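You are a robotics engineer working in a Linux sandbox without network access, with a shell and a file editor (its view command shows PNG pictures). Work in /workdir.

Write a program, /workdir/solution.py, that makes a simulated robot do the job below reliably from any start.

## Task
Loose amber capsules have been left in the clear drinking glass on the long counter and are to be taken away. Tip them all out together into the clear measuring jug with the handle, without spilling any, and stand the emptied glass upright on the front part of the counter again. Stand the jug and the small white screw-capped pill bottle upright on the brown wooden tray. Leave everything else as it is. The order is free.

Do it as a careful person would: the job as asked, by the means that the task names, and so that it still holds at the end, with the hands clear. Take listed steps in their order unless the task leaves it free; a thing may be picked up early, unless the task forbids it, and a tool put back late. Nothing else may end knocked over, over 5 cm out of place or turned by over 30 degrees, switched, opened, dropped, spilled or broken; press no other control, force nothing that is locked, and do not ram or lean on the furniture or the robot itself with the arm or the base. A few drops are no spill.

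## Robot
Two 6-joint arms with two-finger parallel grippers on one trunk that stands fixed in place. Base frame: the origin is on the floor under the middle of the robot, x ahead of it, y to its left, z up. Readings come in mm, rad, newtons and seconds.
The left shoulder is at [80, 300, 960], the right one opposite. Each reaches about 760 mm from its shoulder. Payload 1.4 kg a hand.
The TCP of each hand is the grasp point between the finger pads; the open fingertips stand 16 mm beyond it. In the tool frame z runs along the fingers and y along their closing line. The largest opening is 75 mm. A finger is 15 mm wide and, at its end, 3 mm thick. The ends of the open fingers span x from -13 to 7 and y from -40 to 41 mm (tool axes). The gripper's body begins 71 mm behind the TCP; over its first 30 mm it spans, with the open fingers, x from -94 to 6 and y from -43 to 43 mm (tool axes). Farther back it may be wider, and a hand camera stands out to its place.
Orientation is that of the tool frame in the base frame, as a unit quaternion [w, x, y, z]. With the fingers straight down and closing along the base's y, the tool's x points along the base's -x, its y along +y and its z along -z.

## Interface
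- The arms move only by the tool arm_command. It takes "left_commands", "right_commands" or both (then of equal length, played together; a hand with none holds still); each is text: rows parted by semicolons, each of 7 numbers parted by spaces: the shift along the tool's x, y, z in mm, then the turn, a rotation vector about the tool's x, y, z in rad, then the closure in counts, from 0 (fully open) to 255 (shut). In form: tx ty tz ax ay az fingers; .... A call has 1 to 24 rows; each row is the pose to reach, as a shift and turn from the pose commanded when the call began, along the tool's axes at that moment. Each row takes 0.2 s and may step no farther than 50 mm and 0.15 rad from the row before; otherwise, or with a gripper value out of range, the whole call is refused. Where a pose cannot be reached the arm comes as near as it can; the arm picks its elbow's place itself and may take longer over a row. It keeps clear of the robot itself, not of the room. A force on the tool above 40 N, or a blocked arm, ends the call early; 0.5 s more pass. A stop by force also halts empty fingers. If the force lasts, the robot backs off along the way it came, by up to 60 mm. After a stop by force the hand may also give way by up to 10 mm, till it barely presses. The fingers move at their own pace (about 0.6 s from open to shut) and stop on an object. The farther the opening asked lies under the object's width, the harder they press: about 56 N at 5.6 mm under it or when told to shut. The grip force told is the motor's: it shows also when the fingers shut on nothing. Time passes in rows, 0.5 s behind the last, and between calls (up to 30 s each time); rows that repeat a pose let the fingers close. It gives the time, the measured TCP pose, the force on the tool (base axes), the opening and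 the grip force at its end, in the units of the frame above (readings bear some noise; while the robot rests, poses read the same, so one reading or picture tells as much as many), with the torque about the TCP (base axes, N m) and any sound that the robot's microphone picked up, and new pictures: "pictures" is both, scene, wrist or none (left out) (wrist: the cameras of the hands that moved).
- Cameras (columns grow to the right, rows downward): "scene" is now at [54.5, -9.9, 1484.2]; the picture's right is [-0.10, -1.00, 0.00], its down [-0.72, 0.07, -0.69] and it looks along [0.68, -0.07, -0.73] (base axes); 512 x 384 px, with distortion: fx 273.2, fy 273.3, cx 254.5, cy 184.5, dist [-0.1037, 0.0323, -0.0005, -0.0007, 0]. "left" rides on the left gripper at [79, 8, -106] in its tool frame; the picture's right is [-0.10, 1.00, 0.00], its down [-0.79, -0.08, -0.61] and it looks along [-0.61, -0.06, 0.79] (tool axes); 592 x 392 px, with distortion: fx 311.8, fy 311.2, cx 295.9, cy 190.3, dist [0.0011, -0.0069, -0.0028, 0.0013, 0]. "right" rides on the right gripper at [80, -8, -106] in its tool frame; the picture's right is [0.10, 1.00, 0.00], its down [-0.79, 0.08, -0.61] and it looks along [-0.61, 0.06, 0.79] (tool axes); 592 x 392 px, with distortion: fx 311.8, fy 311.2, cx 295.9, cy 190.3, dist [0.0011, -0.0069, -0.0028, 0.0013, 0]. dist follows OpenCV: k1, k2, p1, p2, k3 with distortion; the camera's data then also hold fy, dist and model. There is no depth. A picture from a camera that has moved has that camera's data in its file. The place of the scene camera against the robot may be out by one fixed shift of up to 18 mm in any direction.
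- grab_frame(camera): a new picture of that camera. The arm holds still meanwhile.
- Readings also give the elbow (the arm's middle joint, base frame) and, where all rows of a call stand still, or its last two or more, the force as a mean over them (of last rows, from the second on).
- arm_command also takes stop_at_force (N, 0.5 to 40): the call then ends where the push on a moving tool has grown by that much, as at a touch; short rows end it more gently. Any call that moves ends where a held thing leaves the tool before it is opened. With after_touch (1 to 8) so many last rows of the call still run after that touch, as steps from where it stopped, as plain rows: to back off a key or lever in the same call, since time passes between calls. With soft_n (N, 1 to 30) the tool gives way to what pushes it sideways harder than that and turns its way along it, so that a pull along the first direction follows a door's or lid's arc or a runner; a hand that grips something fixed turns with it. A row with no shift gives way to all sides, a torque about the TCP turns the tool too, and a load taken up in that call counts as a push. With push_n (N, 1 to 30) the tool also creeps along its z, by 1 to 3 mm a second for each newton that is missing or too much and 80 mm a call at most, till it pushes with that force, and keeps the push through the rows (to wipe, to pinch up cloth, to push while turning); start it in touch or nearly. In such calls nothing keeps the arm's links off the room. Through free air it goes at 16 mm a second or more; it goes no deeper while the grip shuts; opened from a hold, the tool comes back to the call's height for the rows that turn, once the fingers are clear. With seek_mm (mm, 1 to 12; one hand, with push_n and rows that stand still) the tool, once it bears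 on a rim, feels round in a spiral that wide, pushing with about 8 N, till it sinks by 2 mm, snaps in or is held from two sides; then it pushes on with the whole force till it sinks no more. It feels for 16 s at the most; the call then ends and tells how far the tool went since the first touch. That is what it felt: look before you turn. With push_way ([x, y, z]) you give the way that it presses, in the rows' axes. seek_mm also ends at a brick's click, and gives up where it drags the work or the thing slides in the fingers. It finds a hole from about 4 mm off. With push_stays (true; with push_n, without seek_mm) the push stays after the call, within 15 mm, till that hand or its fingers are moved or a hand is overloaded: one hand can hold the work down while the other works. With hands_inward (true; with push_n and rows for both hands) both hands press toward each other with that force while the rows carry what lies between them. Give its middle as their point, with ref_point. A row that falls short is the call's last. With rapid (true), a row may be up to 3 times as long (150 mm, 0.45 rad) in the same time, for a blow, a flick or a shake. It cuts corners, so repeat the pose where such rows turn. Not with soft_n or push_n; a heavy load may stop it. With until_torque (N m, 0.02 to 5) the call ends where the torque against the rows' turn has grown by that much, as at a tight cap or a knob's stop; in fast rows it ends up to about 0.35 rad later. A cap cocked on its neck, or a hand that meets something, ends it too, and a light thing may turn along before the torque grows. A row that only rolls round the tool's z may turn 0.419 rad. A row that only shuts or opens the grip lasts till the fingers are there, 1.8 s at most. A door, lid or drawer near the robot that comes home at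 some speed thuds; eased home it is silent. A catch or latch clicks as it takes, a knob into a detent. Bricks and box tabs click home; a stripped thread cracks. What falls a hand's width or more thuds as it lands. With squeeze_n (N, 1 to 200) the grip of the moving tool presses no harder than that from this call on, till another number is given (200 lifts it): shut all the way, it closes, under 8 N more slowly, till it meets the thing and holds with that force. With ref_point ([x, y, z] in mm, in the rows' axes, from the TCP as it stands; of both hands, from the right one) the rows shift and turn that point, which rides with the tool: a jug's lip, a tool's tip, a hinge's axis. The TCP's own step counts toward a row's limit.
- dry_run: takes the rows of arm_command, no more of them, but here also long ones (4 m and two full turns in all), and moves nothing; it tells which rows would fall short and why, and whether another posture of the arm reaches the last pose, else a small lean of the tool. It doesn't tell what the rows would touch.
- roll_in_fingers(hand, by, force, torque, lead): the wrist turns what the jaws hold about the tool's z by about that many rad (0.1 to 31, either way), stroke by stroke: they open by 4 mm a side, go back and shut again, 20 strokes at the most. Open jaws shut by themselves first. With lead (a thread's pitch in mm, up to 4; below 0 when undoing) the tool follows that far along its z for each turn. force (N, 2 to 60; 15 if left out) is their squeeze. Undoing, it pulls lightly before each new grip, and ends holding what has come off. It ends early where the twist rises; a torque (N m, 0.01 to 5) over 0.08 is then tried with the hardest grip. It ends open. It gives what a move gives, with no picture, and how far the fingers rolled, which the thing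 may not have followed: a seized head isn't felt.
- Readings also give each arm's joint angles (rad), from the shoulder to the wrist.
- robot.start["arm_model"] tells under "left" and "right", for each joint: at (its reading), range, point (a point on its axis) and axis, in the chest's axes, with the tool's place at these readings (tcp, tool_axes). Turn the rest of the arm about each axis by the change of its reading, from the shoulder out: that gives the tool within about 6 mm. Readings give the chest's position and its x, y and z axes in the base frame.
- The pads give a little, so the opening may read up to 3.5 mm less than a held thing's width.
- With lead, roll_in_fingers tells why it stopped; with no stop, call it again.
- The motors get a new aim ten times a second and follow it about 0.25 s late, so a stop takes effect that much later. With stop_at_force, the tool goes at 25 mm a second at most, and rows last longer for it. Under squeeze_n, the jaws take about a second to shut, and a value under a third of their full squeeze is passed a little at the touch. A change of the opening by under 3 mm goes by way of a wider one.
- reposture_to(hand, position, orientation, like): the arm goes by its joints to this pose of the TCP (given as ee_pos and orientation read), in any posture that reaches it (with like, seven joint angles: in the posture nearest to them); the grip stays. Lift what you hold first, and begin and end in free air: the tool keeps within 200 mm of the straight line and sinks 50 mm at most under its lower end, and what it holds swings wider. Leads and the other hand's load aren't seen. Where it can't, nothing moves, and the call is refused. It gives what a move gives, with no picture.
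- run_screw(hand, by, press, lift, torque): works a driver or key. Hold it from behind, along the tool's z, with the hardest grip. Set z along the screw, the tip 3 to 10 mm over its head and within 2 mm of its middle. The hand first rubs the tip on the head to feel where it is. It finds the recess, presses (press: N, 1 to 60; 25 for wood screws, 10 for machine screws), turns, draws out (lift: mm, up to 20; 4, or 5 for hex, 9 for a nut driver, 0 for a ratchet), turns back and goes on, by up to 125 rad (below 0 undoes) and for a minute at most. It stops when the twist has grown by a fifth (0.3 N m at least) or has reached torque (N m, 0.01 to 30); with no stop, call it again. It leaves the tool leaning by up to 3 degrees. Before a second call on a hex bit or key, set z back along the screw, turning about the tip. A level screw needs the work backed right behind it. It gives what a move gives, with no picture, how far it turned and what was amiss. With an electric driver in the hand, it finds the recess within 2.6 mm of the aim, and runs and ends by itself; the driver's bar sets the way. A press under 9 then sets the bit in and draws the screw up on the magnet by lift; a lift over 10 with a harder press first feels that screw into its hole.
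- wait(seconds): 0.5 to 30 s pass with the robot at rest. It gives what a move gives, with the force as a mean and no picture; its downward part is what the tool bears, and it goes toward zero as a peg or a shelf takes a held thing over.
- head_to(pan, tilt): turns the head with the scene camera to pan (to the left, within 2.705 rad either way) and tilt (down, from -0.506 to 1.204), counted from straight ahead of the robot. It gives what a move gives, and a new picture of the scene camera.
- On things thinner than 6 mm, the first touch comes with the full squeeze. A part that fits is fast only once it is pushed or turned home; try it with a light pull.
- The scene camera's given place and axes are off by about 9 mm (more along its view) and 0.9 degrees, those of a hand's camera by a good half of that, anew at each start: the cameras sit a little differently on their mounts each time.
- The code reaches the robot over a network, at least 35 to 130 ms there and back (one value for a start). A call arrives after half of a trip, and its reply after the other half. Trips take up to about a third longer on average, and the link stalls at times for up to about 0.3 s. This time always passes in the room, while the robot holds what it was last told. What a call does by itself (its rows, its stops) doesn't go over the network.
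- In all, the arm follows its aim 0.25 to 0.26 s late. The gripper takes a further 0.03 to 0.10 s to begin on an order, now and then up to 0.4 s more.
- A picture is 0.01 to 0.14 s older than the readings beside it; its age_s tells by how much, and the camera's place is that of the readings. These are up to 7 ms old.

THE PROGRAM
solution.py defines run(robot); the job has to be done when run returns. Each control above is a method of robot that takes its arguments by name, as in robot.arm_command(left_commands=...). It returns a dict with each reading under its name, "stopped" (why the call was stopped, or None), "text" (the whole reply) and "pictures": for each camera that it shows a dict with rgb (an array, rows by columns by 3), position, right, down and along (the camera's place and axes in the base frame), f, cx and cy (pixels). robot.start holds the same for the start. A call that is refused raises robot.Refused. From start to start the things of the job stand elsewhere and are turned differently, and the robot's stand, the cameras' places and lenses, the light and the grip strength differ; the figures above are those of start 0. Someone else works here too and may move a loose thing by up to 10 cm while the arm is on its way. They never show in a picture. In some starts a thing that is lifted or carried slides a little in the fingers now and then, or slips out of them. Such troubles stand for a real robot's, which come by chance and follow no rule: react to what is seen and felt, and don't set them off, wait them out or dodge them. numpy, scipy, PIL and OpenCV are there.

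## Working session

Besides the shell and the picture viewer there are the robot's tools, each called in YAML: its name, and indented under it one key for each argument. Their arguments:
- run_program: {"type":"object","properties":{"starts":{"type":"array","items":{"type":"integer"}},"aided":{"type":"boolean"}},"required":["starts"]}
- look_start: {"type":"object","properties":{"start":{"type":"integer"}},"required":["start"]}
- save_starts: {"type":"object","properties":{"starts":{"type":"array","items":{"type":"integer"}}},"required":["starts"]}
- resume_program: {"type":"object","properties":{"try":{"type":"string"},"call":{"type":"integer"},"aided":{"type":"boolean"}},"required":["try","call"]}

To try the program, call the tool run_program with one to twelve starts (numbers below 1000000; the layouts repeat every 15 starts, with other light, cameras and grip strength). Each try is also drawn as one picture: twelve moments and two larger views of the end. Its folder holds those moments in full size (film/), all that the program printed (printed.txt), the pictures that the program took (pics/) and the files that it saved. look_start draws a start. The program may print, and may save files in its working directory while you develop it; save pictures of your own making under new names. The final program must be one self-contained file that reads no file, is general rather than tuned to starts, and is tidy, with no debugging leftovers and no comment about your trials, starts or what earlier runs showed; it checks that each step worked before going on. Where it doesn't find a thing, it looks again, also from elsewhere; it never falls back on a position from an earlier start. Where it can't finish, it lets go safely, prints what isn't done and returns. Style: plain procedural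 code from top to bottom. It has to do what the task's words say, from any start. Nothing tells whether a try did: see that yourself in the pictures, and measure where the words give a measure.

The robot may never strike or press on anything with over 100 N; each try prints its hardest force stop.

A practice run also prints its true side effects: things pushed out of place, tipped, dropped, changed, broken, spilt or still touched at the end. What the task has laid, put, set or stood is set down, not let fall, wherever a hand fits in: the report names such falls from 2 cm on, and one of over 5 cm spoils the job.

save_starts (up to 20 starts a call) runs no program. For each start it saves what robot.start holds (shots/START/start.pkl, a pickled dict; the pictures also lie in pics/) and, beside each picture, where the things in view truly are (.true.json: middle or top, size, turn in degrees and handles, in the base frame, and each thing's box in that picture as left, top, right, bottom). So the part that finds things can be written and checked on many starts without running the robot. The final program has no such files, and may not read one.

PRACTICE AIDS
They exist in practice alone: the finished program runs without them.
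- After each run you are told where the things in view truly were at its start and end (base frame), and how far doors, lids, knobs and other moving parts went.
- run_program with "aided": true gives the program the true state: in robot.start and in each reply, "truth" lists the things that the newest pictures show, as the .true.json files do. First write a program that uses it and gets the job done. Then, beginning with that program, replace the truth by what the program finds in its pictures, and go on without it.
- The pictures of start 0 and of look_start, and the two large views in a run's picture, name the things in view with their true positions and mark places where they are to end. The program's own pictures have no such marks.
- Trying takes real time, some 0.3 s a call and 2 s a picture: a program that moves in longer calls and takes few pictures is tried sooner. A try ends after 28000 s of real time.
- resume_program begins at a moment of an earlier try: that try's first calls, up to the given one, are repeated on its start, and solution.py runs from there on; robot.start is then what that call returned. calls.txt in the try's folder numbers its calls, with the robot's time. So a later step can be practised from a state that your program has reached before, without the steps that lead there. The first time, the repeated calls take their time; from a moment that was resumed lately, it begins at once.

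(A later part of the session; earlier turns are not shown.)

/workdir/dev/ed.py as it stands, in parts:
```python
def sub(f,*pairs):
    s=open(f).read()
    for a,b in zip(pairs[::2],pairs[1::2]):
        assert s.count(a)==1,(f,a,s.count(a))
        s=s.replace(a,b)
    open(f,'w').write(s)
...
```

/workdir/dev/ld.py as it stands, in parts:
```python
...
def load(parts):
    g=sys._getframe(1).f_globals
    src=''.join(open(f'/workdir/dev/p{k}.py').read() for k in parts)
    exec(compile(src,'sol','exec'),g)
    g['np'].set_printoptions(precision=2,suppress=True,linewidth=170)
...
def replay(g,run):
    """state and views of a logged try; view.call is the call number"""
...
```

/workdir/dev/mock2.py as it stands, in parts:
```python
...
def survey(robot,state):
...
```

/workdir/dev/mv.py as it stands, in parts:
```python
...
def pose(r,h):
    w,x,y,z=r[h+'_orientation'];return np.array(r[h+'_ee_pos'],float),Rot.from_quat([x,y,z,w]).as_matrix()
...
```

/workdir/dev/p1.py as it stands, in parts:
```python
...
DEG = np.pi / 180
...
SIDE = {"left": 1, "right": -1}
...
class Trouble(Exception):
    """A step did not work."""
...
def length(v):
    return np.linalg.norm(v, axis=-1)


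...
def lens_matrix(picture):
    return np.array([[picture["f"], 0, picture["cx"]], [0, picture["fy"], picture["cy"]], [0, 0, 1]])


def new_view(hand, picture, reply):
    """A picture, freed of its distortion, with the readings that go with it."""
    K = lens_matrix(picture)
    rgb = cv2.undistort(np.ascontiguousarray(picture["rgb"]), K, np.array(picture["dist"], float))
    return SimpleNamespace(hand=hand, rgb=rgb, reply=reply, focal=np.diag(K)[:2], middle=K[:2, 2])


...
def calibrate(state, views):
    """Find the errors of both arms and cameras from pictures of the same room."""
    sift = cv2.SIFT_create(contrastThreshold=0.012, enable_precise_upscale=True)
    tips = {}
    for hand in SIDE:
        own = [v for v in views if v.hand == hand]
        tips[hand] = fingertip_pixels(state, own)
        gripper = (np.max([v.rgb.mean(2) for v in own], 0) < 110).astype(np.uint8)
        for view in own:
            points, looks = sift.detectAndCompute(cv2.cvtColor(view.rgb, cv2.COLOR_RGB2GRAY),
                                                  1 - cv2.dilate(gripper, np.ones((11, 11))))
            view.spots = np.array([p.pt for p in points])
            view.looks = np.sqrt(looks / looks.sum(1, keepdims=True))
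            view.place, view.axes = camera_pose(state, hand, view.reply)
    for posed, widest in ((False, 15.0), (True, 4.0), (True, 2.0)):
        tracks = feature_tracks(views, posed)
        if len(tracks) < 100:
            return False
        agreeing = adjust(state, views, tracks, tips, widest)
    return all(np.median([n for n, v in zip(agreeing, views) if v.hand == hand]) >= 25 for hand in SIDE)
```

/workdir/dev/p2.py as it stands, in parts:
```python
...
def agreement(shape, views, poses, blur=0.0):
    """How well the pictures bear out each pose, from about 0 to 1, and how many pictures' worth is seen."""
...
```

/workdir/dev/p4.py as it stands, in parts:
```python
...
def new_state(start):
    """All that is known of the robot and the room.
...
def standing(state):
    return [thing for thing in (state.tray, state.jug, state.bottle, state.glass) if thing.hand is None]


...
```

```bash
cd /workdir/dev; cat ld.py; cat ed.py; cat wrap.py; cat mk.sh; cat t48.py; cat t51.py; cat t26.py; cat t25.py; ls ../runs | tail -40
```

```text
import pickle,time,sys,glob
def load(parts):
    g=sys._getframe(1).f_globals
    src=''.join(open(f'/workdir/dev/p{k}.py').read() for k in parts)
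    exec(compile(src,'sol','exec'),g)
    g['np'].set_printoptions(precision=2,suppress=True,linewidth=170)
def heat(m,x0,y0,step,k):
    import numpy as np,cv2
    im=cv2.applyColorMap((np.clip(m/m.max(),0,1)*255).astype(np.uint8)[::-1],cv2.COLORMAP_INFERNO)
    im=cv2.resize(im,None,fx=k*step,fy=k*step,interpolation=cv2.INTER_LINEAR);H,W=im.shape[:2]
    for x in range(-200,400,10):
        u=int((x-x0+step/2)*k)
        if 0<=u<W: im[::4,u]=200;cv2.putText(im,str(x),(u+1,H-3),0,.35,(255,255,255))
    for y in range(-200,400,10):
        v=H-1-int((y-y0+step/2)*k)
        if 0<=v<H: im[v,::4]=200;cv2.putText(im,str(y),(0,v),0,.35,(255,255,255))
    cv2.putText(im,'%.2f'%m.max(),(W-40,12),0,.4,(0,255,0));return im
def row(ims):
    import numpy as np
    H=max(i.shape[0] for i in ims);return np.hstack([np.pad(i,((H-i.shape[0],0),(0,4),(0,0))) for i in ims])
def crop(g,v,shape,pose,size=300,contrast=1.0,draw=True,centre=50,span=95):
    import numpy as np,cv2
    c=pose[:3]+g['pose_axes'](pose)[:,2]*centre;uv=g['project'](v,c);loc=(c-v.place)@v.axes;h=span*v.focal[0]/max(loc[2],30);k=size/2/h
    M=np.array([[k,0,size/2-k*uv[0]],[0,k,size/2-k*uv[1]]])
    im=cv2.warpAffine(v.rgb,M,(size,size),flags=cv2.INTER_CUBIC).astype(np.float32)
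    if contrast!=1: m=np.median(im.reshape(-1,3),0);im=(im-m)*contrast+150
    im=np.clip(im,0,255).astype(np.uint8)
    if draw:
        P,T,ok=g['outline'](shape,v,pose[None,:3],g['pose_axes'](pose[None]))
        for p in g['pixels'](v,P[0][ok[0]]): cv2.circle(im,tuple(np.clip((p@M[:,:2].T+M[:,2])*8,-1e6,1e6).astype(int)),7,(255,0,0),-1,cv2.LINE_AA,3)
    return im[::-1,::-1].copy()
def sheet(ims,cols,name='/workdir/tmp/m.png'):
    import numpy as np,cv2
    ims=list(ims)+[0*ims[0]]*(-len(ims)%cols)
    cv2.imwrite(name,np.vstack([np.hstack(ims[k:k+cols]) for k in range(0,len(ims),cols)])[...,::-1])
def replay(g,run):
    """state and views of a logged try; view.call is the call number"""
    import numpy as np
    st,log,T=pickle.load(open(f'/workdir/runs/{run}/log.pkl','rb'))
    S=g['new_state'](st);V=[];r=st
    if T: S.errors=T['errors'];S.counter=T['counter']
    for k,(n,kw,x) in enumerate(log):
        if 'time_s' in x and 'left_opening' in x: r={a:b for a,b in x.items() if a!='pictures'}
        for h in ('left','right'):
            if h in x.get('pictures',{}):
                v=g['new_view'](h,x['pictures'][h],r);v.call=k+1;v.place,v.axes=g['camera_pose'](S,h,r);V.append(v)
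    return S,V,log
def label(im,t):
    import cv2
    im=im.copy();cv2.putText(im,t,(4,16),0,.55,(255,0,0),2);return im
def sub(f,*pairs):
    s=open(f).read()
    for a,b in zip(pairs[::2],pairs[1::2]):
        assert s.count(a)==1,(f,a,s.count(a))
        s=s.replace(a,b)
    open(f,'w').write(s)
def between(f,a,b,new):
    s=open(f).read();assert s.count(a)==1,(a,s.count(a));i=s.index(a);j=s.index(b,i) if b else len(s);open(f,'w').write(s[:i]+new+s[j:])


# ---- development harness ----
_run = run
LOG = []
def run(robot):
    import pickle, threading, os, sys, traceback, time
    log = LOG
    class Rec:
        start = robot.start
        Refused = robot.Refused
        def __getattr__(self, name):
            def call(**kw):
                r = getattr(robot, name)(**kw)
                log.append((name, kw, r))
                return r
            return call
    rec = Rec()
    def dump():
        pickle.dump((rec.start, log, globals().get('TRACE')), open('log.pkl', 'wb'))
    def bark():
        print('WATCHDOG'); sys.stdout.flush(); dump(); os._exit(3)
    t = threading.Timer(2400, bark); t.daemon = True; t.start()
    t0 = time.time()
    try:
        _run(rec)
    finally:
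        t.cancel(); dump(); print('real %.0f s, cpu %.0f s' % (time.time() - t0, time.process_time()))
HOLDS = []
_measure_hold = measure_hold
def measure_hold(state, thing, views):
    before = thing.hold
    _measure_hold(state, thing, views)
    HOLDS.append(dict(call=len(LOG), name=thing.name, hand=thing.hand, full=thing.shape is FULL_GLASS, before=vars(before), after=vars(thing.hold), n=len(views)))
def note(*a):
    import time
    np.set_printoptions(precision=1, suppress=True, linewidth=200)
    f = lambda x: '%.2f' % x if isinstance(x, (float, np.floating)) else '[' + ' '.join(map(f, x)) + ']' if isinstance(x, (list, tuple)) else str(x)
    with open('notes.txt', 'a') as out: print('#%d' % len(LOG), *map(f, a), file=out)
def keep(state):
    global TRACE
    TRACE = dict(errors=state.errors, counter=state.counter, holds=HOLDS)
#!/bin/sh
cd /workdir/dev; cat p1.py p2.py p3.py p4.py $1 wrap.py > ../solution.py; python3 -m py_compile ../solution.py && wc -l ../solution.py
from ld import *
load('1234')
def note(*a): print(*a)
S,V,log=replay(globals(),sys.argv[1])
want=[int(a) for a in sys.argv[2].split(',')]
W=[prepare(S,v) for v in V if v.call in want]
c=np.array([float(a) for a in sys.argv[3].split(',')])
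ims=[]
for n in range(1,len(W)+1):
  for sh in (BOTTLE,LYING_BOTTLE):
    t=time.time();f=search(sh,W[:n],c-125,c+125,S.counter[2]);print(n,W[n-1].call,'lying' if sh.lying else 'up',f[0][:3],f[0][4]/DEG,f[1],f[2],time.time()-t)
f=search(BOTTLE,W,c-125,c+125,S.counter[2])
for v in W:
    print(v.call,v.hand,v.place,agreement(BOTTLE,[v],f[0][None]),search(BOTTLE,[v],c-125,c+125,S.counter[2])[:2],search(LYING_BOTTLE,[v],c-125,c+125,S.counter[2])[:2])
    ims.append(label(crop(globals(),v,BOTTLE,f[0]),str(v.call)))
sheet(ims,4)
from ld import *
load('1234')
S,V,log=replay(globals(),sys.argv[1])
ims=[]
for h in SIDE:
    own=[v for v in V if v.hand==h][:7]
    mx=np.max([v.rgb.mean(2) for v in own],0)
    print(h,[int(v.rgb.mean()) for v in own],np.percentile(mx,[3,10,20,30,50,70,90]),(mx<110).mean())
    ims+=[label(cv2.resize(v.rgb,None,fx=.5,fy=.5),f'{v.call} {h}') for v in own]+[cv2.resize(np.dstack([mx,mx,(mx<110)*255]).astype(np.uint8),None,fx=.5,fy=.5)]
sheet(ims,4)
from ld import *
load('1234')
# truth timeline and hold errors
NAMES={'glass':'tooth glass','jug':'measuring jug','bottle':'pill bottle','tray':'wooden tray'}
def truth_at(log,k,name,back=2):
    for j in range(k-1,max(k-1-back,-1),-1):
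        for t in log[j][2].get('truth') or []:
            if t.get('name')==name: return t
if __name__=='__main__':
  st,log,T=pickle.load(open(f'/workdir/runs/{sys.argv[1]}/log.pkl','rb'))
  print([x for x in log[4][2]['truth'] if 'jug' in x['name']])
  for n in NAMES:
    last=None
    for k in range(1,len(log)+1):
        t=truth_at(log,k,NAMES[n],1)
        if t:
            v=np.r_[t.get('centre',t.get('middle')),t['size'],t['yaw']]
            if last is None or np.abs(v-last).max()>2: print(n,k,v.round().astype(int),end='; ')
            last=v
    print()
from ld import *
load('1234')
S,V,log=replay(globals(),sys.argv[1])
print([(v.call,v.hand[0]) for v in V])
want=[int(a) for a in sys.argv[2].split(',')]
sheet([label(v.rgb[::-1,::-1],f'{v.call} {v.hand}') for v in V if v.call in want],2)
012_start124
012_start126
012_start127
012_start131
013_start200
013_start201
013_start202
013_start203
013_start204
013_start205
013_start206
013_start207
013_start208
013_start209
013_start210
013_start211
014_start300
014_start301
014_start302
014_start303
014_start304
014_start305
014_start306
014_start307
014_start308
014_start309
014_start310
014_start311
015_start402
015_start403
015_start404
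015_start405
015_start406
015_start407
015_start408
015_start409
015_start410
015_start411
015_start412
015_start415
```

```bash
cd /workdir/dev; cat mock.py; cat fin.py; cat stage.py; cat resume.py
```

```text
from ld import *
load('1234')
import traceback
lay=pickle.load(open('../tmp/lay.pkl','rb'));st=pickle.load(open('../shots/0/start.pkl','rb'));E={5:400,7:350,8:350,13:400}
VERB=len(sys.argv)>2
def note(*a):
    if VERB or a[0] in('TROUBLE','pick','put'): print(*a)
def keep(s): pass
class Mock:
    class Refused(Exception): pass
    def __init__(s,event=None):
        s.start=st;s.q={h:read_joints(st,h) for h in SIDE};s.aim={h:forward(h,s.q[h])[:2] for h in SIDE};s.op={h:75. for h in SIDE};s.n=0;s.event=event;s.rng=np.random.default_rng(1)
    def reply(s,stopped=None):
        r=dict(stopped=stopped,text='',pictures={})
        for h in SIDE:
            q=s.q[h]*MIRROR[h]*[-1,1,1,1,1,-1]+[0,0,np.pi/2,0,np.pi/2,0];r[h+'_joint angles']=np.insert(q,2,0);r[h+'_opening']=s.op[h];r[h+'_grasp_force']=0;r[h+'_wrist_force']=[0,0,0]
        return r
    def grab_frame(s,camera): s.n+=1;return dict(pictures={camera:st['pictures'][camera]})
    def wait(s,seconds): return s.reply()
    def reposture_to(s,hand,position,orientation):
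        s.aim[hand]=np.array(position),Rotation.from_quat(np.roll(orientation,-1)).as_matrix();s.q[hand]=inverse(hand,*s.aim[hand]);return s.reply()
    def arm_command(s,**kw):
        s.n+=1;stopped=None
        for h in SIDE:
            if h+'_commands' not in kw: continue
            rows=np.array([[float(v) for v in x.split()] for x in kw[h+'_commands'].split(';')]);assert len(rows)<=24 and np.isfinite(rows).all()
            d=np.diff(np.vstack([np.zeros(6),rows[:,:6]]),axis=0);RR=spin(np.vstack([np.zeros(3),rows[:,3:6]]))
            assert length(d[:,:3]).max()<=50 and Rotation.from_matrix(np.swapaxes(RR[:-1],1,2)@RR[1:]).magnitude().max()<=.15,(length(d[:,:3]).max(),d)
            p0,R0=s.aim[h];th=held_by(S,h)
            for row in rows:
                s.aim[h]=p0+R0@row[:3],R0@spin(row[3:6]);a=inverse(h,s.aim[h][0]+s.rng.normal(0,.8,3),s.aim[h][1]);assert np.isfinite(a).all()
                load=np.zeros(6)
                if th and s.op[h]>1:
                    p,R=forward(h,s.q[h])[:2];load=weight_torques(h,s.q[h],np.tile(p+R@(th.hold.foot+42*th.hold.axes[:,2]),(6,1)),[0]*5+[th.weight])
                f=FRICTION+FRICTION_PER_NM*np.abs(own_torques(h,a)+load);a=a+SOFTNESS*load;s.q[h]=np.clip(s.q[h],a-f,a+f)
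                if th and s.op[h]>1:
                    ft=pose_in_hand(S,th,s.q[h]+bend(h,s.q[h]))[:3];under=floor_under(S,ft)-ft[2]
                    if under>0: s.q[h]=shifted(h,s.q[h],under*UP)
            want=75*(1-rows[-1,6]/255)
            if want>1: s.op[h]=want
            elif s.op[h] in(75,) or abs(s.op[h]-48)<.4: s.op[h]={'glass':68.,'jug':7.,'bottle':51.}[th.name]
            if th and s.event and th.name==s.event[0] and th.lifted and len(rows)>7 and pose_in_hand(S,th,s.q[h])[2]>915:
                s.op[h]=s.event[1];stopped='left the tool' if s.event[1]<1 else None;s.event=None
        return s.reply(stopped)
def survey(robot,state):
    global S;S=state;L=lay[K];S.counter[0]=E.get(K) or L['counter front']['top'][0]-140
    for t,n in((S.glass,'tooth glass'),(S.bottle,'pill bottle'),(S.jug,'measuring jug'),(S.tray,'wooden tray')): t.pose=np.r_[L[n]['centre'][:2],860,0,0,L[n]['yaw']*DEG]
    S.jug.pose[:3]-=17*turn(2,S.jug.pose[5])[:,0]
    for h in SIDE: S.goal[h]=PARK*MIRROR[h];take_aim(robot,S,h,S.goal[h])
    S.views=photograph(robot,S,SIDE);S.lookouts={v.hand:lookouts(S,v) for v in S.views}
def update(state,thing,views,*a): return 2
def find_handle(*a): return True
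def refine(shape,views,pose,*a): return pose,.3,1
def amber_spots(pose,views,h,r): return np.ma.array(np.ones((2,9))*(h<12))
for k,spec in enumerate(sys.argv[1].split(',')):
    K=int(spec.split(':')[0]);ev=spec.split(':')[1:];m=Mock((ev[0],float(ev[1])) if ev else None);t=time.time();print('== layout',spec)
    try: run(m)
    except Exception: traceback.print_exc()
    print('calls',m.n,'%.0fs'%(time.time()-t))
import ast,re,collections
src=''.join(open(f'/workdir/dev/p{k}.py').read() for k in '1234')
src=''.join(l for l in src.splitlines(True) if not re.match(r'\s*(note|keep)\(',l))
open('/workdir/solution.py','w').write(src)
T=ast.parse(src)
for i,l in enumerate(src.splitlines(),1):
    if len(l)>120: print('long',i,len(l),l.strip()[:130])
loads=collections.Counter(n.id for n in ast.walk(T) if isinstance(n,ast.Name) and isinstance(n.ctx,ast.Load))
for n in T.body:
    names=[n.name] if isinstance(n,(ast.FunctionDef,ast.ClassDef)) else [x.id for t in getattr(n,'targets',[]) for x in ast.walk(t) if isinstance(x,ast.Name)]
    for a in names:
        if not loads[a] and a!='run': print('unused global',a)
    if isinstance(n,ast.FunctionDef):
        L={x.id for x in ast.walk(n) if isinstance(x,ast.Name) and isinstance(x.ctx,ast.Load)}
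        St={x.id for x in ast.walk(n) if isinstance(x,ast.Name) and isinstance(x.ctx,ast.Store)}|{a.arg for a in n.args.args}
        if St-L: print('unused in',n.name,St-L)
A=collections.Counter(n.attr for n in ast.walk(T) if isinstance(n,ast.Attribute) and isinstance(n.ctx,ast.Load))
for a in {n.attr for n in ast.walk(T) if isinstance(n,ast.Attribute) and isinstance(n.ctx,ast.Store)}|{k.arg for n in ast.walk(T) if isinstance(n,ast.Call) and getattr(n.func,'id','') in('SimpleNamespace','new_thing') for k in n.keywords}:
    if a and not A[a]: print('attr never read',a)
print(len(src.splitlines()),'lines')

# ---- dev: push the bottle over, then let the program recover
_work, _in_place, _ahead = work, is_in_place, is_pour_ahead
def work(robot, state):
    global is_in_place, is_pour_ahead
    state.poured = state.all_in_jug = True
    B = state.bottle
    look_round(robot, state)
    rng = np.random.default_rng(int(abs(state.errors["left"][0]) * 1e7))
    for rnd in range(3):
        done = False
        for attempt in range(200):
            psi = rng.uniform(0, 2 * np.pi); d = turn(2, psi)[:, 0]
            land = B.pose[:3] + 80 * d
            x = in_frame(state.counter, land)[0]
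            if not 60 < x < 215 or length(land[:2] - state.glass.pose[:2]) < 100 or length(land[:2] - state.jug.pose[:2]) < 140: continue
            hand = "left" if B.pose[1] > 0 else "right"
            R = facing(heading_to(hand, B.pose), rng.uniform(40, 60) * DEG)
            q = inverse(hand, B.pose[:3] + np.array([-55 * d + 150 * UP, -55 * d + 98 * UP, 22 * d + 98 * UP, 22 * d + 160 * UP]), R)
            if slack(state, hand, q).min() < 0.05 or room_gap(imagined(state, B, hand=hand), *arm_balls(hand, q, 75)).min() < 10: continue
            try:
                travel(robot, state, hand, q[0]); set_fingers(robot, state, hand, 5)
                for g in q[1:]: slide(robot, state, hand, g, 60.0)
                set_fingers(robot, state, hand, 75)
            except Trouble as t:
                print("stage", t)
            done = True
            break
        print("round", rnd, "pushed", done, round(psi / DEG)); note("ROUND", rnd, psi / DEG)
        B.sure, B.tries, state.views = False, 0, []
        last = rnd == 2
        is_in_place = lambda state, thing: thing is not B or (_in_place(state, B) if last else is_upright(B.pose))
        is_pour_ahead = lambda state: not last
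        for step in range(8):
            try:
                if not next_step(robot, state): break
            except (Trouble, robot.Refused) as t:
                print("Trying again:", t); note("TROUBLE", t); state.troubles += 1
        print("  picks", B.tries, "upright", is_upright(B.pose), B.sure)
        if not is_upright(B.pose): break

# ---- dev: resume after the pour
_run0, _new_state = run, new_state
def new_state(start):
    state = _new_state(start)
    state.poured = state.all_in_jug = True
    state.glass.shape = GLASS
    return state
def run(robot):
    robot.arm_command(left_commands="0 0 0 0 0 0 0;"*4+"0 0 0 0 0 0 0", right_commands="0 0 0 0 0 0 0;"*4+"0 0 0 0 0 0 0")
    for hand in SIDE:
        robot.reposture_to(hand=hand, position=[290, 300 * SIDE[hand], 990], orientation=[0, 0, 1, 0])
        r = robot.reposture_to(hand=hand, position=[290, 300 * SIDE[hand], 890], orientation=[0, 0, 1, 0])
    r = dict(r, pictures={h: robot.grab_frame(camera=h)["pictures"][h] for h in SIDE})
    robot.start = r
    _run0(robot)
```

```bash
cd /workdir/dev; python3 t51.py 015_start404; cat t52.py
```

```text
left [133, 112, 117, 117, 120, 137, 130] [ 48.33  70.67  85.67 175.67 189.33 197.67 212.  ] 0.24574255377826806
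right [38, 29, 35, 32, 34, 37, 31] [ 9.   15.33 23.   55.67 60.67 65.33 70.  ] 1.0
import glob,cv2,numpy as np,re
rows=[];seen=set()
for d in sorted(glob.glob('../shots/*'))+sorted(glob.glob('../runs/*_start*')):
    s=int(re.findall(r'\d+',d)[-1])
    if s in seen: continue
    for h in('left','right','scene'):
        im=cv2.imread(f'{d}/pics/000_{h}.png')
        if im is None: continue
        seen.add(s);im=im[...,::-1].astype(np.float32);g=im.mean(2);b=g>np.percentile(g,70)
        c=im[b].mean(0);lap=cv2.Laplacian(g,-1);noise=np.median(np.abs(lap[b]))/c.mean()*100
        gx=np.hypot(cv2.Sobel(g,-1,1,0),cv2.Sobel(g,-1,0,1));g2=cv2.GaussianBlur(g,(0,0),2);gy=np.hypot(cv2.Sobel(g2,-1,1,0),cv2.Sobel(g2,-1,0,1))
        rows.append((s,h,np.percentile(g,90),(im.max(2)>252).mean(),c[0]/c[1],c[2]/c[1],noise,np.percentile(gx,99.5)/np.percentile(gy,99.5),d))
print(len(seen),'starts')
for cams in(('left','right'),('scene',)):
  R=[r for r in rows if r[1] in cams]
  for k,n in zip(range(2,8),'p90 sat r/g b/g noise sharp'.split()):
    R.sort(key=lambda r:r[k]);f=lambda r:f'{r[0]}{r[1][0]}:{r[k]:.2f}'
    print(n,*map(f,R[:6]),'| med %.2f |'%R[len(R)//2][k],*map(f,R[-5:]))
```

View /workdir/tmp/m.png

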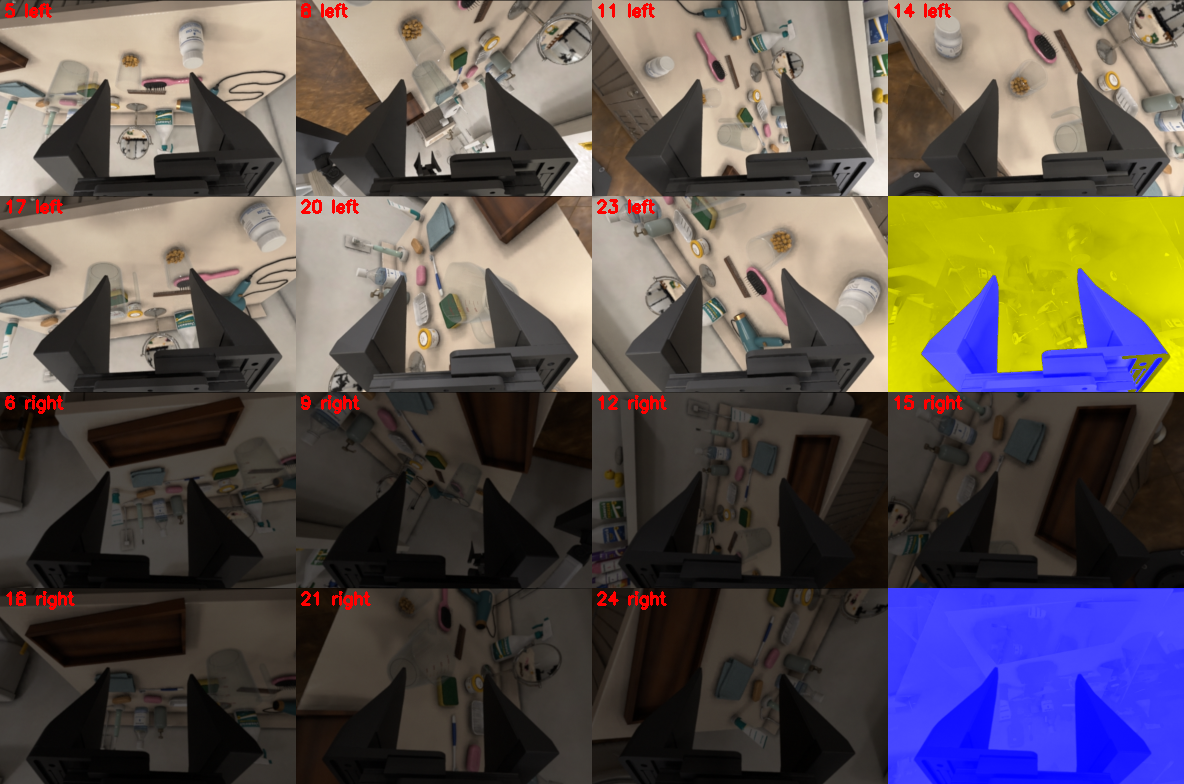

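```bash
cd /workdir/dev; python3 t52.py; cat > /tmp/a.py <<'E'
from ld import *
load('1234')
for run in ('015_start402','015_start405','015_start411','015_start404'):
    S,V,log=replay(globals(),run)
    for h in SIDE:
        P=np.array([np.percentile(v.rgb.mean(2),[80,90,95,99]) for v in V if v.hand==h])
        print(run,h,len(P),P.min(0),np.median(P,0),P.max(0))
E
cp /tmp/a.py t53.py; python3 t53.py
```

```text
94 starts
p90 404r:51.33 104r:131.00 1006r:134.33 1l:136.33 415r:137.33 200r:139.67 | med 181.33 | 1007l:220.00 103l:220.00 1r:223.67 19l:224.00 409l:237.67
sat 404r:0.00 104r:0.00 1006r:0.00 1l:0.00 200r:0.00 14r:0.00 | med 0.00 | 302r:0.09 103l:0.09 1r:0.09 19l:0.10 409l:0.14
r/g 1017r:1.04 209l:1.05 1014l:1.05 114l:1.05 1008l:1.06 8l:1.06 | med 1.11 | 113l:1.19 107r:1.19 1011l:1.19 208r:1.21 108l:1.21
b/g 1011r:0.78 1002l:0.78 208r:0.79 108l:0.79 1011l:0.79 114r:0.79 | med 0.84 | 209l:0.90 407l:0.90 103r:0.90 1017r:0.91 407r:0.94
noise 103l:0.97 208l:1.04 11r:1.09 302r:1.10 306l:1.13 1012l:1.14 | med 1.42 | 114r:1.85 304l:1.88 1l:1.90 1006r:1.93 404r:4.17
sharp 1006r:1.54 406r:1.65 404r:1.67 206l:1.68 127l:1.69 415l:1.69 | med 1.99 | 15r:2.38 5l:2.39 403l:2.41 1010r:2.42 205r:2.44
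p90 1008s:125.00 202s:150.67 124s:151.00 204s:161.33 1006s:162.00 307s:162.67 | med 185.00 | 11s:213.33 1007s:215.00 103s:218.33 1014s:221.67 122s:223.33
sat 1008s:0.00 202s:0.00 124s:0.00 204s:0.00 412s:0.00 1016s:0.00 | med 0.00 | 301s:0.03 1014s:0.03 11s:0.03 1007s:0.04 122s:0.06
r/g 209s:1.00 1005s:1.00 103s:1.02 304s:1.02 1017s:1.02 415s:1.03 | med 1.09 | 17s:1.14 1000s:1.15 112s:1.15 311s:1.16 308s:1.21
b/g 308s:0.80 1013s:0.80 409s:0.82 1008s:0.82 300s:0.82 311s:0.83 | med 0.86 | 202s:0.93 1005s:0.93 209s:0.94 126s:0.94 411s:0.95
noise 403s:1.15 208s:1.17 1014s:1.25 103s:1.25 1007s:1.28 4s:1.29 | med 1.49 | 1017s:1.82 16s:1.86 307s:1.87 202s:2.05 1008s:2.16
sharp 2s:2.03 303s:2.07 311s:2.08 10s:2.09 17s:2.10 203s:2.10 | med 2.42 | 1009s:2.69 404s:2.72 209s:2.78 0s:2.80 15s:2.81
015_start402 left 37 [145.33 157.67 164.   171.67] [177.   187.67 194.67 204.33] [195.   224.   238.33 252.  ]
015_start402 right 56 [108.33 144.67 161.   175.  ] [165.83 178.83 186.33 201.  ] [185.33 200.   206.67 232.  ]
015_start405 left 25 [140.67 149.67 156.   166.33] [152.33 165.67 174.   181.67] [180.67 200.33 207.67 232.  ]
015_start405 right 30 [126.33 158.33 171.   183.33] [163.33 179.67 188.   197.67] [235.33 244.67 247.   252.67]
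015_start411 left 35 [128.33 141.   148.67 158.  ] [145.67 156.   162.33 177.33] [163.   169.33 179.67 210.67]
015_start411 right 38 [134.33 143.67 150.   160.67] [156.17 167.33 175.33 187.33] [178.67 199.67 215.67 232.67]
015_start404 left 8 [170.33 183.67 189.   199.  ] [179.   188.5  199.33 218.  ] [193.67 200.67 210.33 240.33]
015_start404 right 8 [48.33 53.   56.67 59.33] [56.17 60.33 63.17 66.67] [65.33 69.67 71.   73.  ]
```

```bash
cd /workdir/dev; python3 - <<'E'
from ed import *
sub('p1.py',
'''    """A picture, freed of its distortion, with the readings that go with it."""
    K = lens_matrix(picture)
    rgb = cv2.undistort(np.ascontiguousarray(picture["rgb"]), K, np.array(picture["dist"], float))
''','''    """A picture, freed of its distortion and brought to a set brightness, with the readings that go with it."""
    K = lens_matrix(picture)
    gain = 190 / max(np.percentile(picture["rgb"].mean(2), 95), 5)
    rgb = cv2.undistort(cv2.convertScaleAbs(picture["rgb"], alpha=gain), K, np.array(picture["dist"], float))
''',
'''        gripper = (np.max([v.rgb.mean(2) for v in own], 0) < 110).astype(np.uint8)
        for view in own:
            points, looks = sift.detectAndCompute(cv2.cvtColor(view.rgb, cv2.COLOR_RGB2GRAY),
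                                                  1 - cv2.dilate(gripper, np.ones((11, 11))))
''','''        greys = [cv2.cvtColor(view.rgb, cv2.COLOR_RGB2GRAY) for view in own]
        beside_gripper = cv2.threshold(np.max(greys, 0), 0, 1, cv2.THRESH_OTSU)[1]
        for view, grey in zip(own, greys):
            points, looks = sift.detectAndCompute(grey, cv2.erode(beside_gripper, np.ones((11, 11))))
            if len(points) < 12:
                views.remove(view)
                continue
''')
E
cat > t54.py <<'E'
# offline survey with a spoilt camera: RUN kinds
from ld import *
load('1234')
import traceback
def note(*a): pass
def spoil(rgb,kind,rng):
    x=rgb.astype(np.float32)
    if kind=='dark': x=x*.3+rng.normal(0,1.3,x.shape)
    if kind=='darker': x=x*.15+rng.normal(0,1.3,x.shape)
    if kind=='bright': x=x*1.4
    if kind=='brighter': x=x*1.9
    if kind=='blur': x=cv2.GaussianBlur(x,(0,0),1.3)+rng.normal(0,2,x.shape)
    if kind=='blurrier': x=cv2.GaussianBlur(x,(0,0),2.2)+rng.normal(0,2,x.shape)
    if kind=='noise': x=x+rng.normal(0,9,x.shape)
    if kind=='cast': x=x*[.7,1,1.25]
    if kind=='haze': x=x*.5+95
    if kind=='black': x=x*0+rng.normal(2,1,x.shape)
    return np.clip(x,0,255).round().astype(np.uint8)
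class Rep:
    class Refused(Exception): pass
    def __init__(s,run,hand,kind):
        s.start,s.log,_=pickle.load(open(f'/workdir/runs/{run}/log.pkl','rb'));s.k=0;s.rng=np.random.default_rng(0);s.hand,s.kind=hand,kind
    def __getattr__(s,name):
        def call(**kw):
            if s.k>=len(s.log) or s.log[s.k][0]!=name: raise Trouble('log ends')
            r=s.log[s.k][2];s.k+=1
            if s.k>30: raise Trouble('second round')
            if s.hand in r.get('pictures',{}): r['pictures'][s.hand]['rgb']=spoil(r['pictures'][s.hand]['rgb'],s.kind,s.rng)
            return r
        return call
if __name__=='__main__':
  for run in sys.argv[1].split(','):
    base=None
    for spec in sys.argv[2].split(','):
        hand,kind=spec.split(':') if ':' in spec else ('left',spec)
        m=Rep(run,hand,kind);S=new_state(m.start);t=time.time()
        try: survey(m,S)
        except Trouble as e: print(run,spec,'TROUBLE',e);continue
        except Exception: print(run,spec);traceback.print_exc();continue
        P=np.array([x.pose[:3] for x in standing(S)]);Er=np.r_[S.errors['left'][:6],S.errors['right'][:6]]/DEG
        sc=[agreement(x.shape,S.views,x.pose[None])[0][0] for x in standing(S)]
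        if base is None:
            base=P,Er;print(run,spec,P.round().ravel(),np.array(sc),Er,'%.0fs'%(time.time()-t))
            print('   truth',{x['name']:np.round(x.get('centre',x.get('top'))) for n,k,r in m.log[:25] for x in r.get('truth') or [] if x['name'] in('tooth glass','measuring jug','pill bottle','wooden tray')})
        else: print(run,spec,'off',length(P-base[0]),np.array(sc),'joints',np.abs(Er-base[1]).max().round(2),'%.0fs'%(time.time()-t),flush=True)
E
(timeout 560 python3 t54.py 015_start404,015_start405 none > /tmp/o1 2>&1; timeout 400 python3 t54.py 015_start411 none,dark,darker,bright,brighter,black >> /tmp/o1 2>&1) & timeout 560 python3 t54.py 015_start402 none,blur,blurrier,noise,cast,haze,right:dark,right:brighter > /tmp/o2 2>&1; wait; cat /tmp/o1 /tmp/o2
```

```text
015_start404 none [ 493. -273.  860.  594.   40.  859.  461.  420.  859.  556.  251.  859.] [0.75 0.24 0.42 0.47] [ 0.04 -0.44  0.13 -0.1  -0.06  4.45 -0.3  -0.52  0.25  0.2   0.63  5.01] 72s
   truth {'tooth glass': array([560., 249., 910.]), 'measuring jug': array([594.,  51., 932.]), 'wooden tray': array([ 495., -277.,  877.]), 'pill bottle': array([464., 419., 908.])}
015_start405 none [ 504. -314.  860.  552.   45.  859.  439.  258.  859.  527.  198.  859.] [0.71 0.23 0.4  0.4 ] [ 1.7  -0.33  0.75  2.63 -1.87 -1.34  1.97 -0.57  0.08 -1.08 -1.62 -1.2 ] 73s
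   truth {'tooth glass': array([540., 190., 910.]), 'measuring jug': array([557.,  21., 932.]), 'wooden tray': array([ 503., -324.,  877.]), 'pill bottle': array([452., 252., 908.])}
015_start411 none [ 543. -334.  858.  514.    9.  858.  541.  335.  856.  554.  192.  858.] [0.72 0.28 0.4  0.47] [ 0.6  -0.21  0.2   0.41 -1.86 -1.32 -0.28 -0.2   0.18  1.03  0.51  4.49] 62s
   truth {'tooth glass': array([560., 193., 910.]), 'measuring jug': array([531.,   0., 932.]), 'wooden tray': array([ 550., -337.,  877.]), 'pill bottle': array([547., 338., 908.])}
015_start411 dark off [0.87 0.77 1.04 0.84] [0.71 0.22 0.35 0.38] joints 0.12 61s
015_start411 darker off [0.64 1.41 0.81 1.95] [0.71 0.17 0.28 0.32] joints 0.1 80s
015_start411 bright off [0.55 0.42 0.63 0.55] [0.72 0.27 0.4  0.46] joints 0.09 59s
015_start411 brighter off [1.05 2.17 0.79 4.14] [0.71 0.22 0.19 0.4 ] joints 0.1 61s
numpy/_core/fromnumeric.py:3860: RuntimeWarning: Mean of empty slice.
  return _methods._mean(a, axis=axis, dtype=dtype,
numpy/_core/_methods.py:144: RuntimeWarning: invalid value encountered in scalar divide
  ret = ret.dtype.type(ret / rcount)
015_start411 black TROUBLE second round
015_start402 none [ 520. -361.  859.  518.  -50.  859.  492.  401.  861.  513.  100.  860.] [0.73 0.28 0.38 0.49] [ 1.31 -0.26  0.27  3.68 -2.45 -2.39  0.99 -0.21  0.44  1.46 -0.86  1.96] 72s
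   truth {'tooth glass': array([529.,  98., 910.]), 'measuring jug': array([530., -68., 932.]), 'wooden tray': array([ 530., -369.,  877.]), 'pill bottle': array([513., 402., 908.])}
015_start402 blur off [2.95 5.46 4.39 4.1 ] [0.73 0.24 0.37 0.45] joints 0.5 66s
015_start402 blurrier off [3.27 3.74 5.35 4.21] [0.72 0.24 0.35 0.44] joints 0.42 65s
015_start402 noise off [1.84 2.79 2.41 2.96] [0.74 0.21 0.28 0.39] joints 0.62 63s
015_start402 cast off [0.88 1.27 1.66 1.33] [0.75 0.28 0.38 0.49] joints 0.15 70s
015_start402 haze off [1.16 1.39 1.28 1.06] [0.7  0.28 0.32 0.32] joints 0.16 59s
015_start402 right:dark off [1.15 1.23 1.57 1.33] [0.72 0.23 0.38 0.46] joints 0.16 68s
015_start402 right:brighter off [3.14 4.97 2.38 3.07] [0.74 0.19 0.37 0.46] joints 0.31 55s
```

```bash
cd /workdir/dev; grep -n "gain\|beside_gripper" p1.py; tail -n 70 ../runs/015_start408/notes.txt | cut -c1-200; python3 t26.py 015_start408
```

```text
5:again before and after every grasp. Lengths are in mm, angles in rad unless they are times DEG.
200:    gain = 190 / max(np.percentile(picture["rgb"].mean(2), 95), 5)
201:    rgb = cv2.undistort(cv2.convertScaleAbs(picture["rgb"], alpha=gain), K, np.array(picture["dist"], float))
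348:        beside_gripper = cv2.threshold(np.max(greys, 0), 0, 1, cv2.THRESH_OTSU)[1]
350:            points, looks = sift.detectAndCompute(grey, cv2.erode(beside_gripper, np.ones((11, 11))))
#259    tray [-4.3  0.5  0.8] 0.47 0.53
#259      other [-1.9  3.3  1.4] 0.13 0.56
#259    jug [4.6 1.9 1. ] 0.13 0.57
#259      other [ 51.2 111.5 -28.6] 0.17 1.00
#259      other [69.4 -1.9 26.6] 0.27 1.00
#259    bottle [119.5 105.1   0. ] 0.27 1.00
#259      other [128.6 120.8   2.7] 0.12 1.00
#259    glass [ 2.  -0.6 -4.3] 0.11 0.75
#259 TROUBLE the bottle isn't seen where it was
#259      other [-86.2 -19.4 -28.9] 0.17 1.07
#259      other [ 1.1 -0.5 -0.7] 0.27 1.00
#259    bottle [-0.9  0.7  0.7] 0.28 1.00
#261      other [-74.2  -5.4 -26.4] 0.13 2.00
#261      other [ 93.7 108.4  -2.1] 0.19 1.59
#261    bottle [1.  0.9 0.1] 0.14 2.00
#261 found bottle [650.8 155.  885. ] -42.16
#261 pick bottle left [ 0.1 -0.1 -1. ] [-31.3  52.7 -32.3  55.6  21.5 112.3] -3.76
#273      other [-2.2  0.9  0.8] 0.48 0.44
#273    tray [2.  1.3 0.2] 0.49 0.43
#273      other [-0.   0.2 -0.8] 0.18 0.62
#273    jug [3.1 3.6 3. ] 0.17 0.61
#273      other [-79.9  45.5 -29.8] 0.19 0.77
#273      other [-61.7   9.6  -1.9] 0.12 1.09
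#273    bottle [-0.3  3.5  1.7] 0.08 1.74
#273    glass [ 1.3 -3.1 -5.4] 0.21 0.87
#273 TROUBLE the bottle isn't seen where it was
#273      other [-79.9  45.5 -29.8] 0.19 0.77
#273      other [-61.7   9.6  -1.9] 0.12 1.09
#273    bottle [-0.3  3.5  1.7] 0.08 1.74
#275      other [-84.1  41.8 -27.7] 0.15 1.77
#275      other [-125. -119.    0.] 0.12 1.17
#275    bottle [ 3.8  7.2 -0.2] 0.06 2.73
#277      other [-80.6  48.8 -26.2] 0.14 1.87
#277      other [-122.2 -117.5   -0.9] 0.15 1.61
#277    bottle [-0.7  4.   0.3] 0.04 3.76
#280      other [-80.5  49.  -27.2] 0.14 2.85
#280      other [-122.5 -117.3   -2.4] 0.14 1.61
#280    bottle [-0.5  3.8  1.7] 0.03 4.75
#283      other [-96.4  44.5 -26.1] 0.13 3.36
#283      other [ 224.9 -271.3   -2.2] 0.21 2.24
#283    bottle [ 240.3 -263.    -1.9] 0.21 2.24
#286      other [-419.7   97.4  -24.9] 0.16 1.13
#286      other [17.8 87.9  0.6] 0.17 2.10
#286    bottle [ 9.2 -3.4  1.5] 0.18 2.26
#286 found bottle [ 900.3 -111.3  884.6] -42.16
#286      other [-10.5  27.4   1. ] 0.34 0.50
#286    tray [-0.3  1.5  0.6] 0.36 0.41
#288      other [-0.6 -2.3  0.9] 0.62 1.39
#288    tray [ 0.2 -0.6 -0.6] 0.67 1.39
#288 found tray [ 582.  -267.8  856.8] 91.99
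#288      other [ 2.6  1.1 -0.5] 0.17 1.03
#288    jug [ 3.4 -1.4  2.5] 0.18 1.15
#290      other [0.  0.4 0.3] 0.16 1.65
#290    jug [-0.6 -0.7 -2.3] 0.16 1.63
#290 handle 192.00 0.19 0.11
#290 found jug [ 579.9 -168.2  863.4] 192.00
#290      other [121.1 -72.4 -25.3] 0.14 2.00
#290      other [35.4 14.3 -1.6] 0.15 1.26
#290    bottle [ 3.  -1.   1.2] 0.13 1.30
#292      other [121.1 -70.  -27.1] 0.16 3.00
#292      other [32.5  3.7  0.2] 0.16 2.31
#292    bottle [ 1.3 -0.3  0.6] 0.14 2.30
#292 found bottle [ 904.6 -112.7  886.5] -42.16
#292      other [-0.1 -0.5  0.5] 0.29 1.07
#292    glass [ 3.3 -3.3 -4.1] 0.29 1.07
#294      other [-0.3  0.   0.3] 0.31 1.00
#294    glass [-5.4  3.   2. ] 0.32 1.00
#296      other [-0.1 -0.1  0.1] 0.29 2.00
#296    glass [ 1.2 -0.  -0.7] 0.29 2.00
#296 found glass [573.8 208.8 858.5] 1.33
[{'name': 'measuring jug', 'centre': [535.0, 34.0, 932.0], 'size': [173.0, 120.0, 145.0], 'yaw': -167.0, 'tilt': 0, 'foot_top_z': [860.0, 1005.0], 'handles': [[456.0, 16.0, 940.0]]}]
glass 1 [ 592  204  910   76   74  100 -149]; glass 41 [ 592  204  951   76   74  100 -149]; glass 46 [ 590  202 1064   76   74  100 -149]; glass 47 [ 585   89 1092   76   74  100 -164]; glass 52 [ 583   88 1095   76   74  100 -164]; glass 53 [ 560  118 1079   76   74  100  176]; glass 56 [ 572  101 1059   76   74  100  162]; glass 57 [ 572   79 1080   76   74  100  154]; glass 58 [ 560   59 1108   76   74  100  162]; glass 60 [ 561  115 1076   76   74  100  174]; glass 61 [ 586   86 1097   76   74  100 -162]; glass 64 [ 569  208 1074   76   74  100 -147]; glass 65 [ 570  223  963   76   74  100 -142]; glass 70 [ 570  223  952   76   74  100 -142]; glass 71 [ 568  222  948   76   74  100 -142]; glass 73 [ 570  222  937   76   74  100 -142]; glass 74 [ 571  222  931   76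   74  100 -142]; glass 75 [ 570  222  923   76   74  100 -142]; glass 76 [ 571  222  917   76   74  100 -142]; glass 77 [ 571  222  911   76   74  100 -142]; glass 78 [ 574  221  911   76   74  100 -142]; 
jug 1 [ 535   34  932  173  120  145 -167]; jug 97 [ 531   33  933  173  120  145 -162]; jug 98 [ 531   31  977  173  120  145 -162]; jug 101 [ 543  -48 1002  173  120  145 -170]; jug 102 [ 559 -128 1028  173  120  145 -178]; jug 103 [ 565 -151  987  173  120  145  180]; jug 107 [ 567 -151  988  173  120  145  179]; jug 108 [ 568 -151  979  173  120  145  179]; jug 111 [ 568 -151  972  173  120  145  179]; jug 112 [ 569 -151  962  173  120  145  179]; jug 113 [ 568 -151  953  173  120  145  179]; jug 114 [ 568 -151  946  173  120  145  179]; jug 115 [ 568 -151  942  173  120  145  179]; jug 116 [ 571 -150  942  173  120  145  179]; 
bottle 1 [620 440 908  52  52  96 -30]; bottle 139 [619 438 949  52  52  96 -31]; bottle 144 [ 555  421 1050   52   52   96  -31]; bottle 145 [ 547  309 1064   52   52   96  -44]; bottle 146 [ 540  189 1065   52   52   96  -57]; bottle 147 [ 533   67 1064   52   52   96  -71]; bottle 148 [534  58 959  52  52  96 -72]; bottle 154 [534  58 945  52  52  96 -72]; bottle 155 [534  58 939  52  52  96 -72]; bottle 156 [535  57 932  52  52  96 -72]; bottle 157 [534  58 925  52  52  96 -72]; bottle 158 [534  58 918  52  52  96 -72]; bottle 159 [534  58 912  52  52  96 -72]; bottle 160 [537  57 909  52  52  96 -72]; bottle 161 [540  56 910  52  52  96 -72]; bottle 163 [543  55 908  52  52  96 -71]; bottle 182 [540  54 947  52  52  96 -71]; bottle 185 [ 505   28 1047   52   52   96  -70]; bottle 186 [489  25 911  52  52  96 -64]; bottle 205 [490  20 911  52  52  96 -64]; bottle 214 [489  24 911  52  52  96 -64]; 
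tray 1 [ 589 -255  877  360  136   34  -87]; 
```

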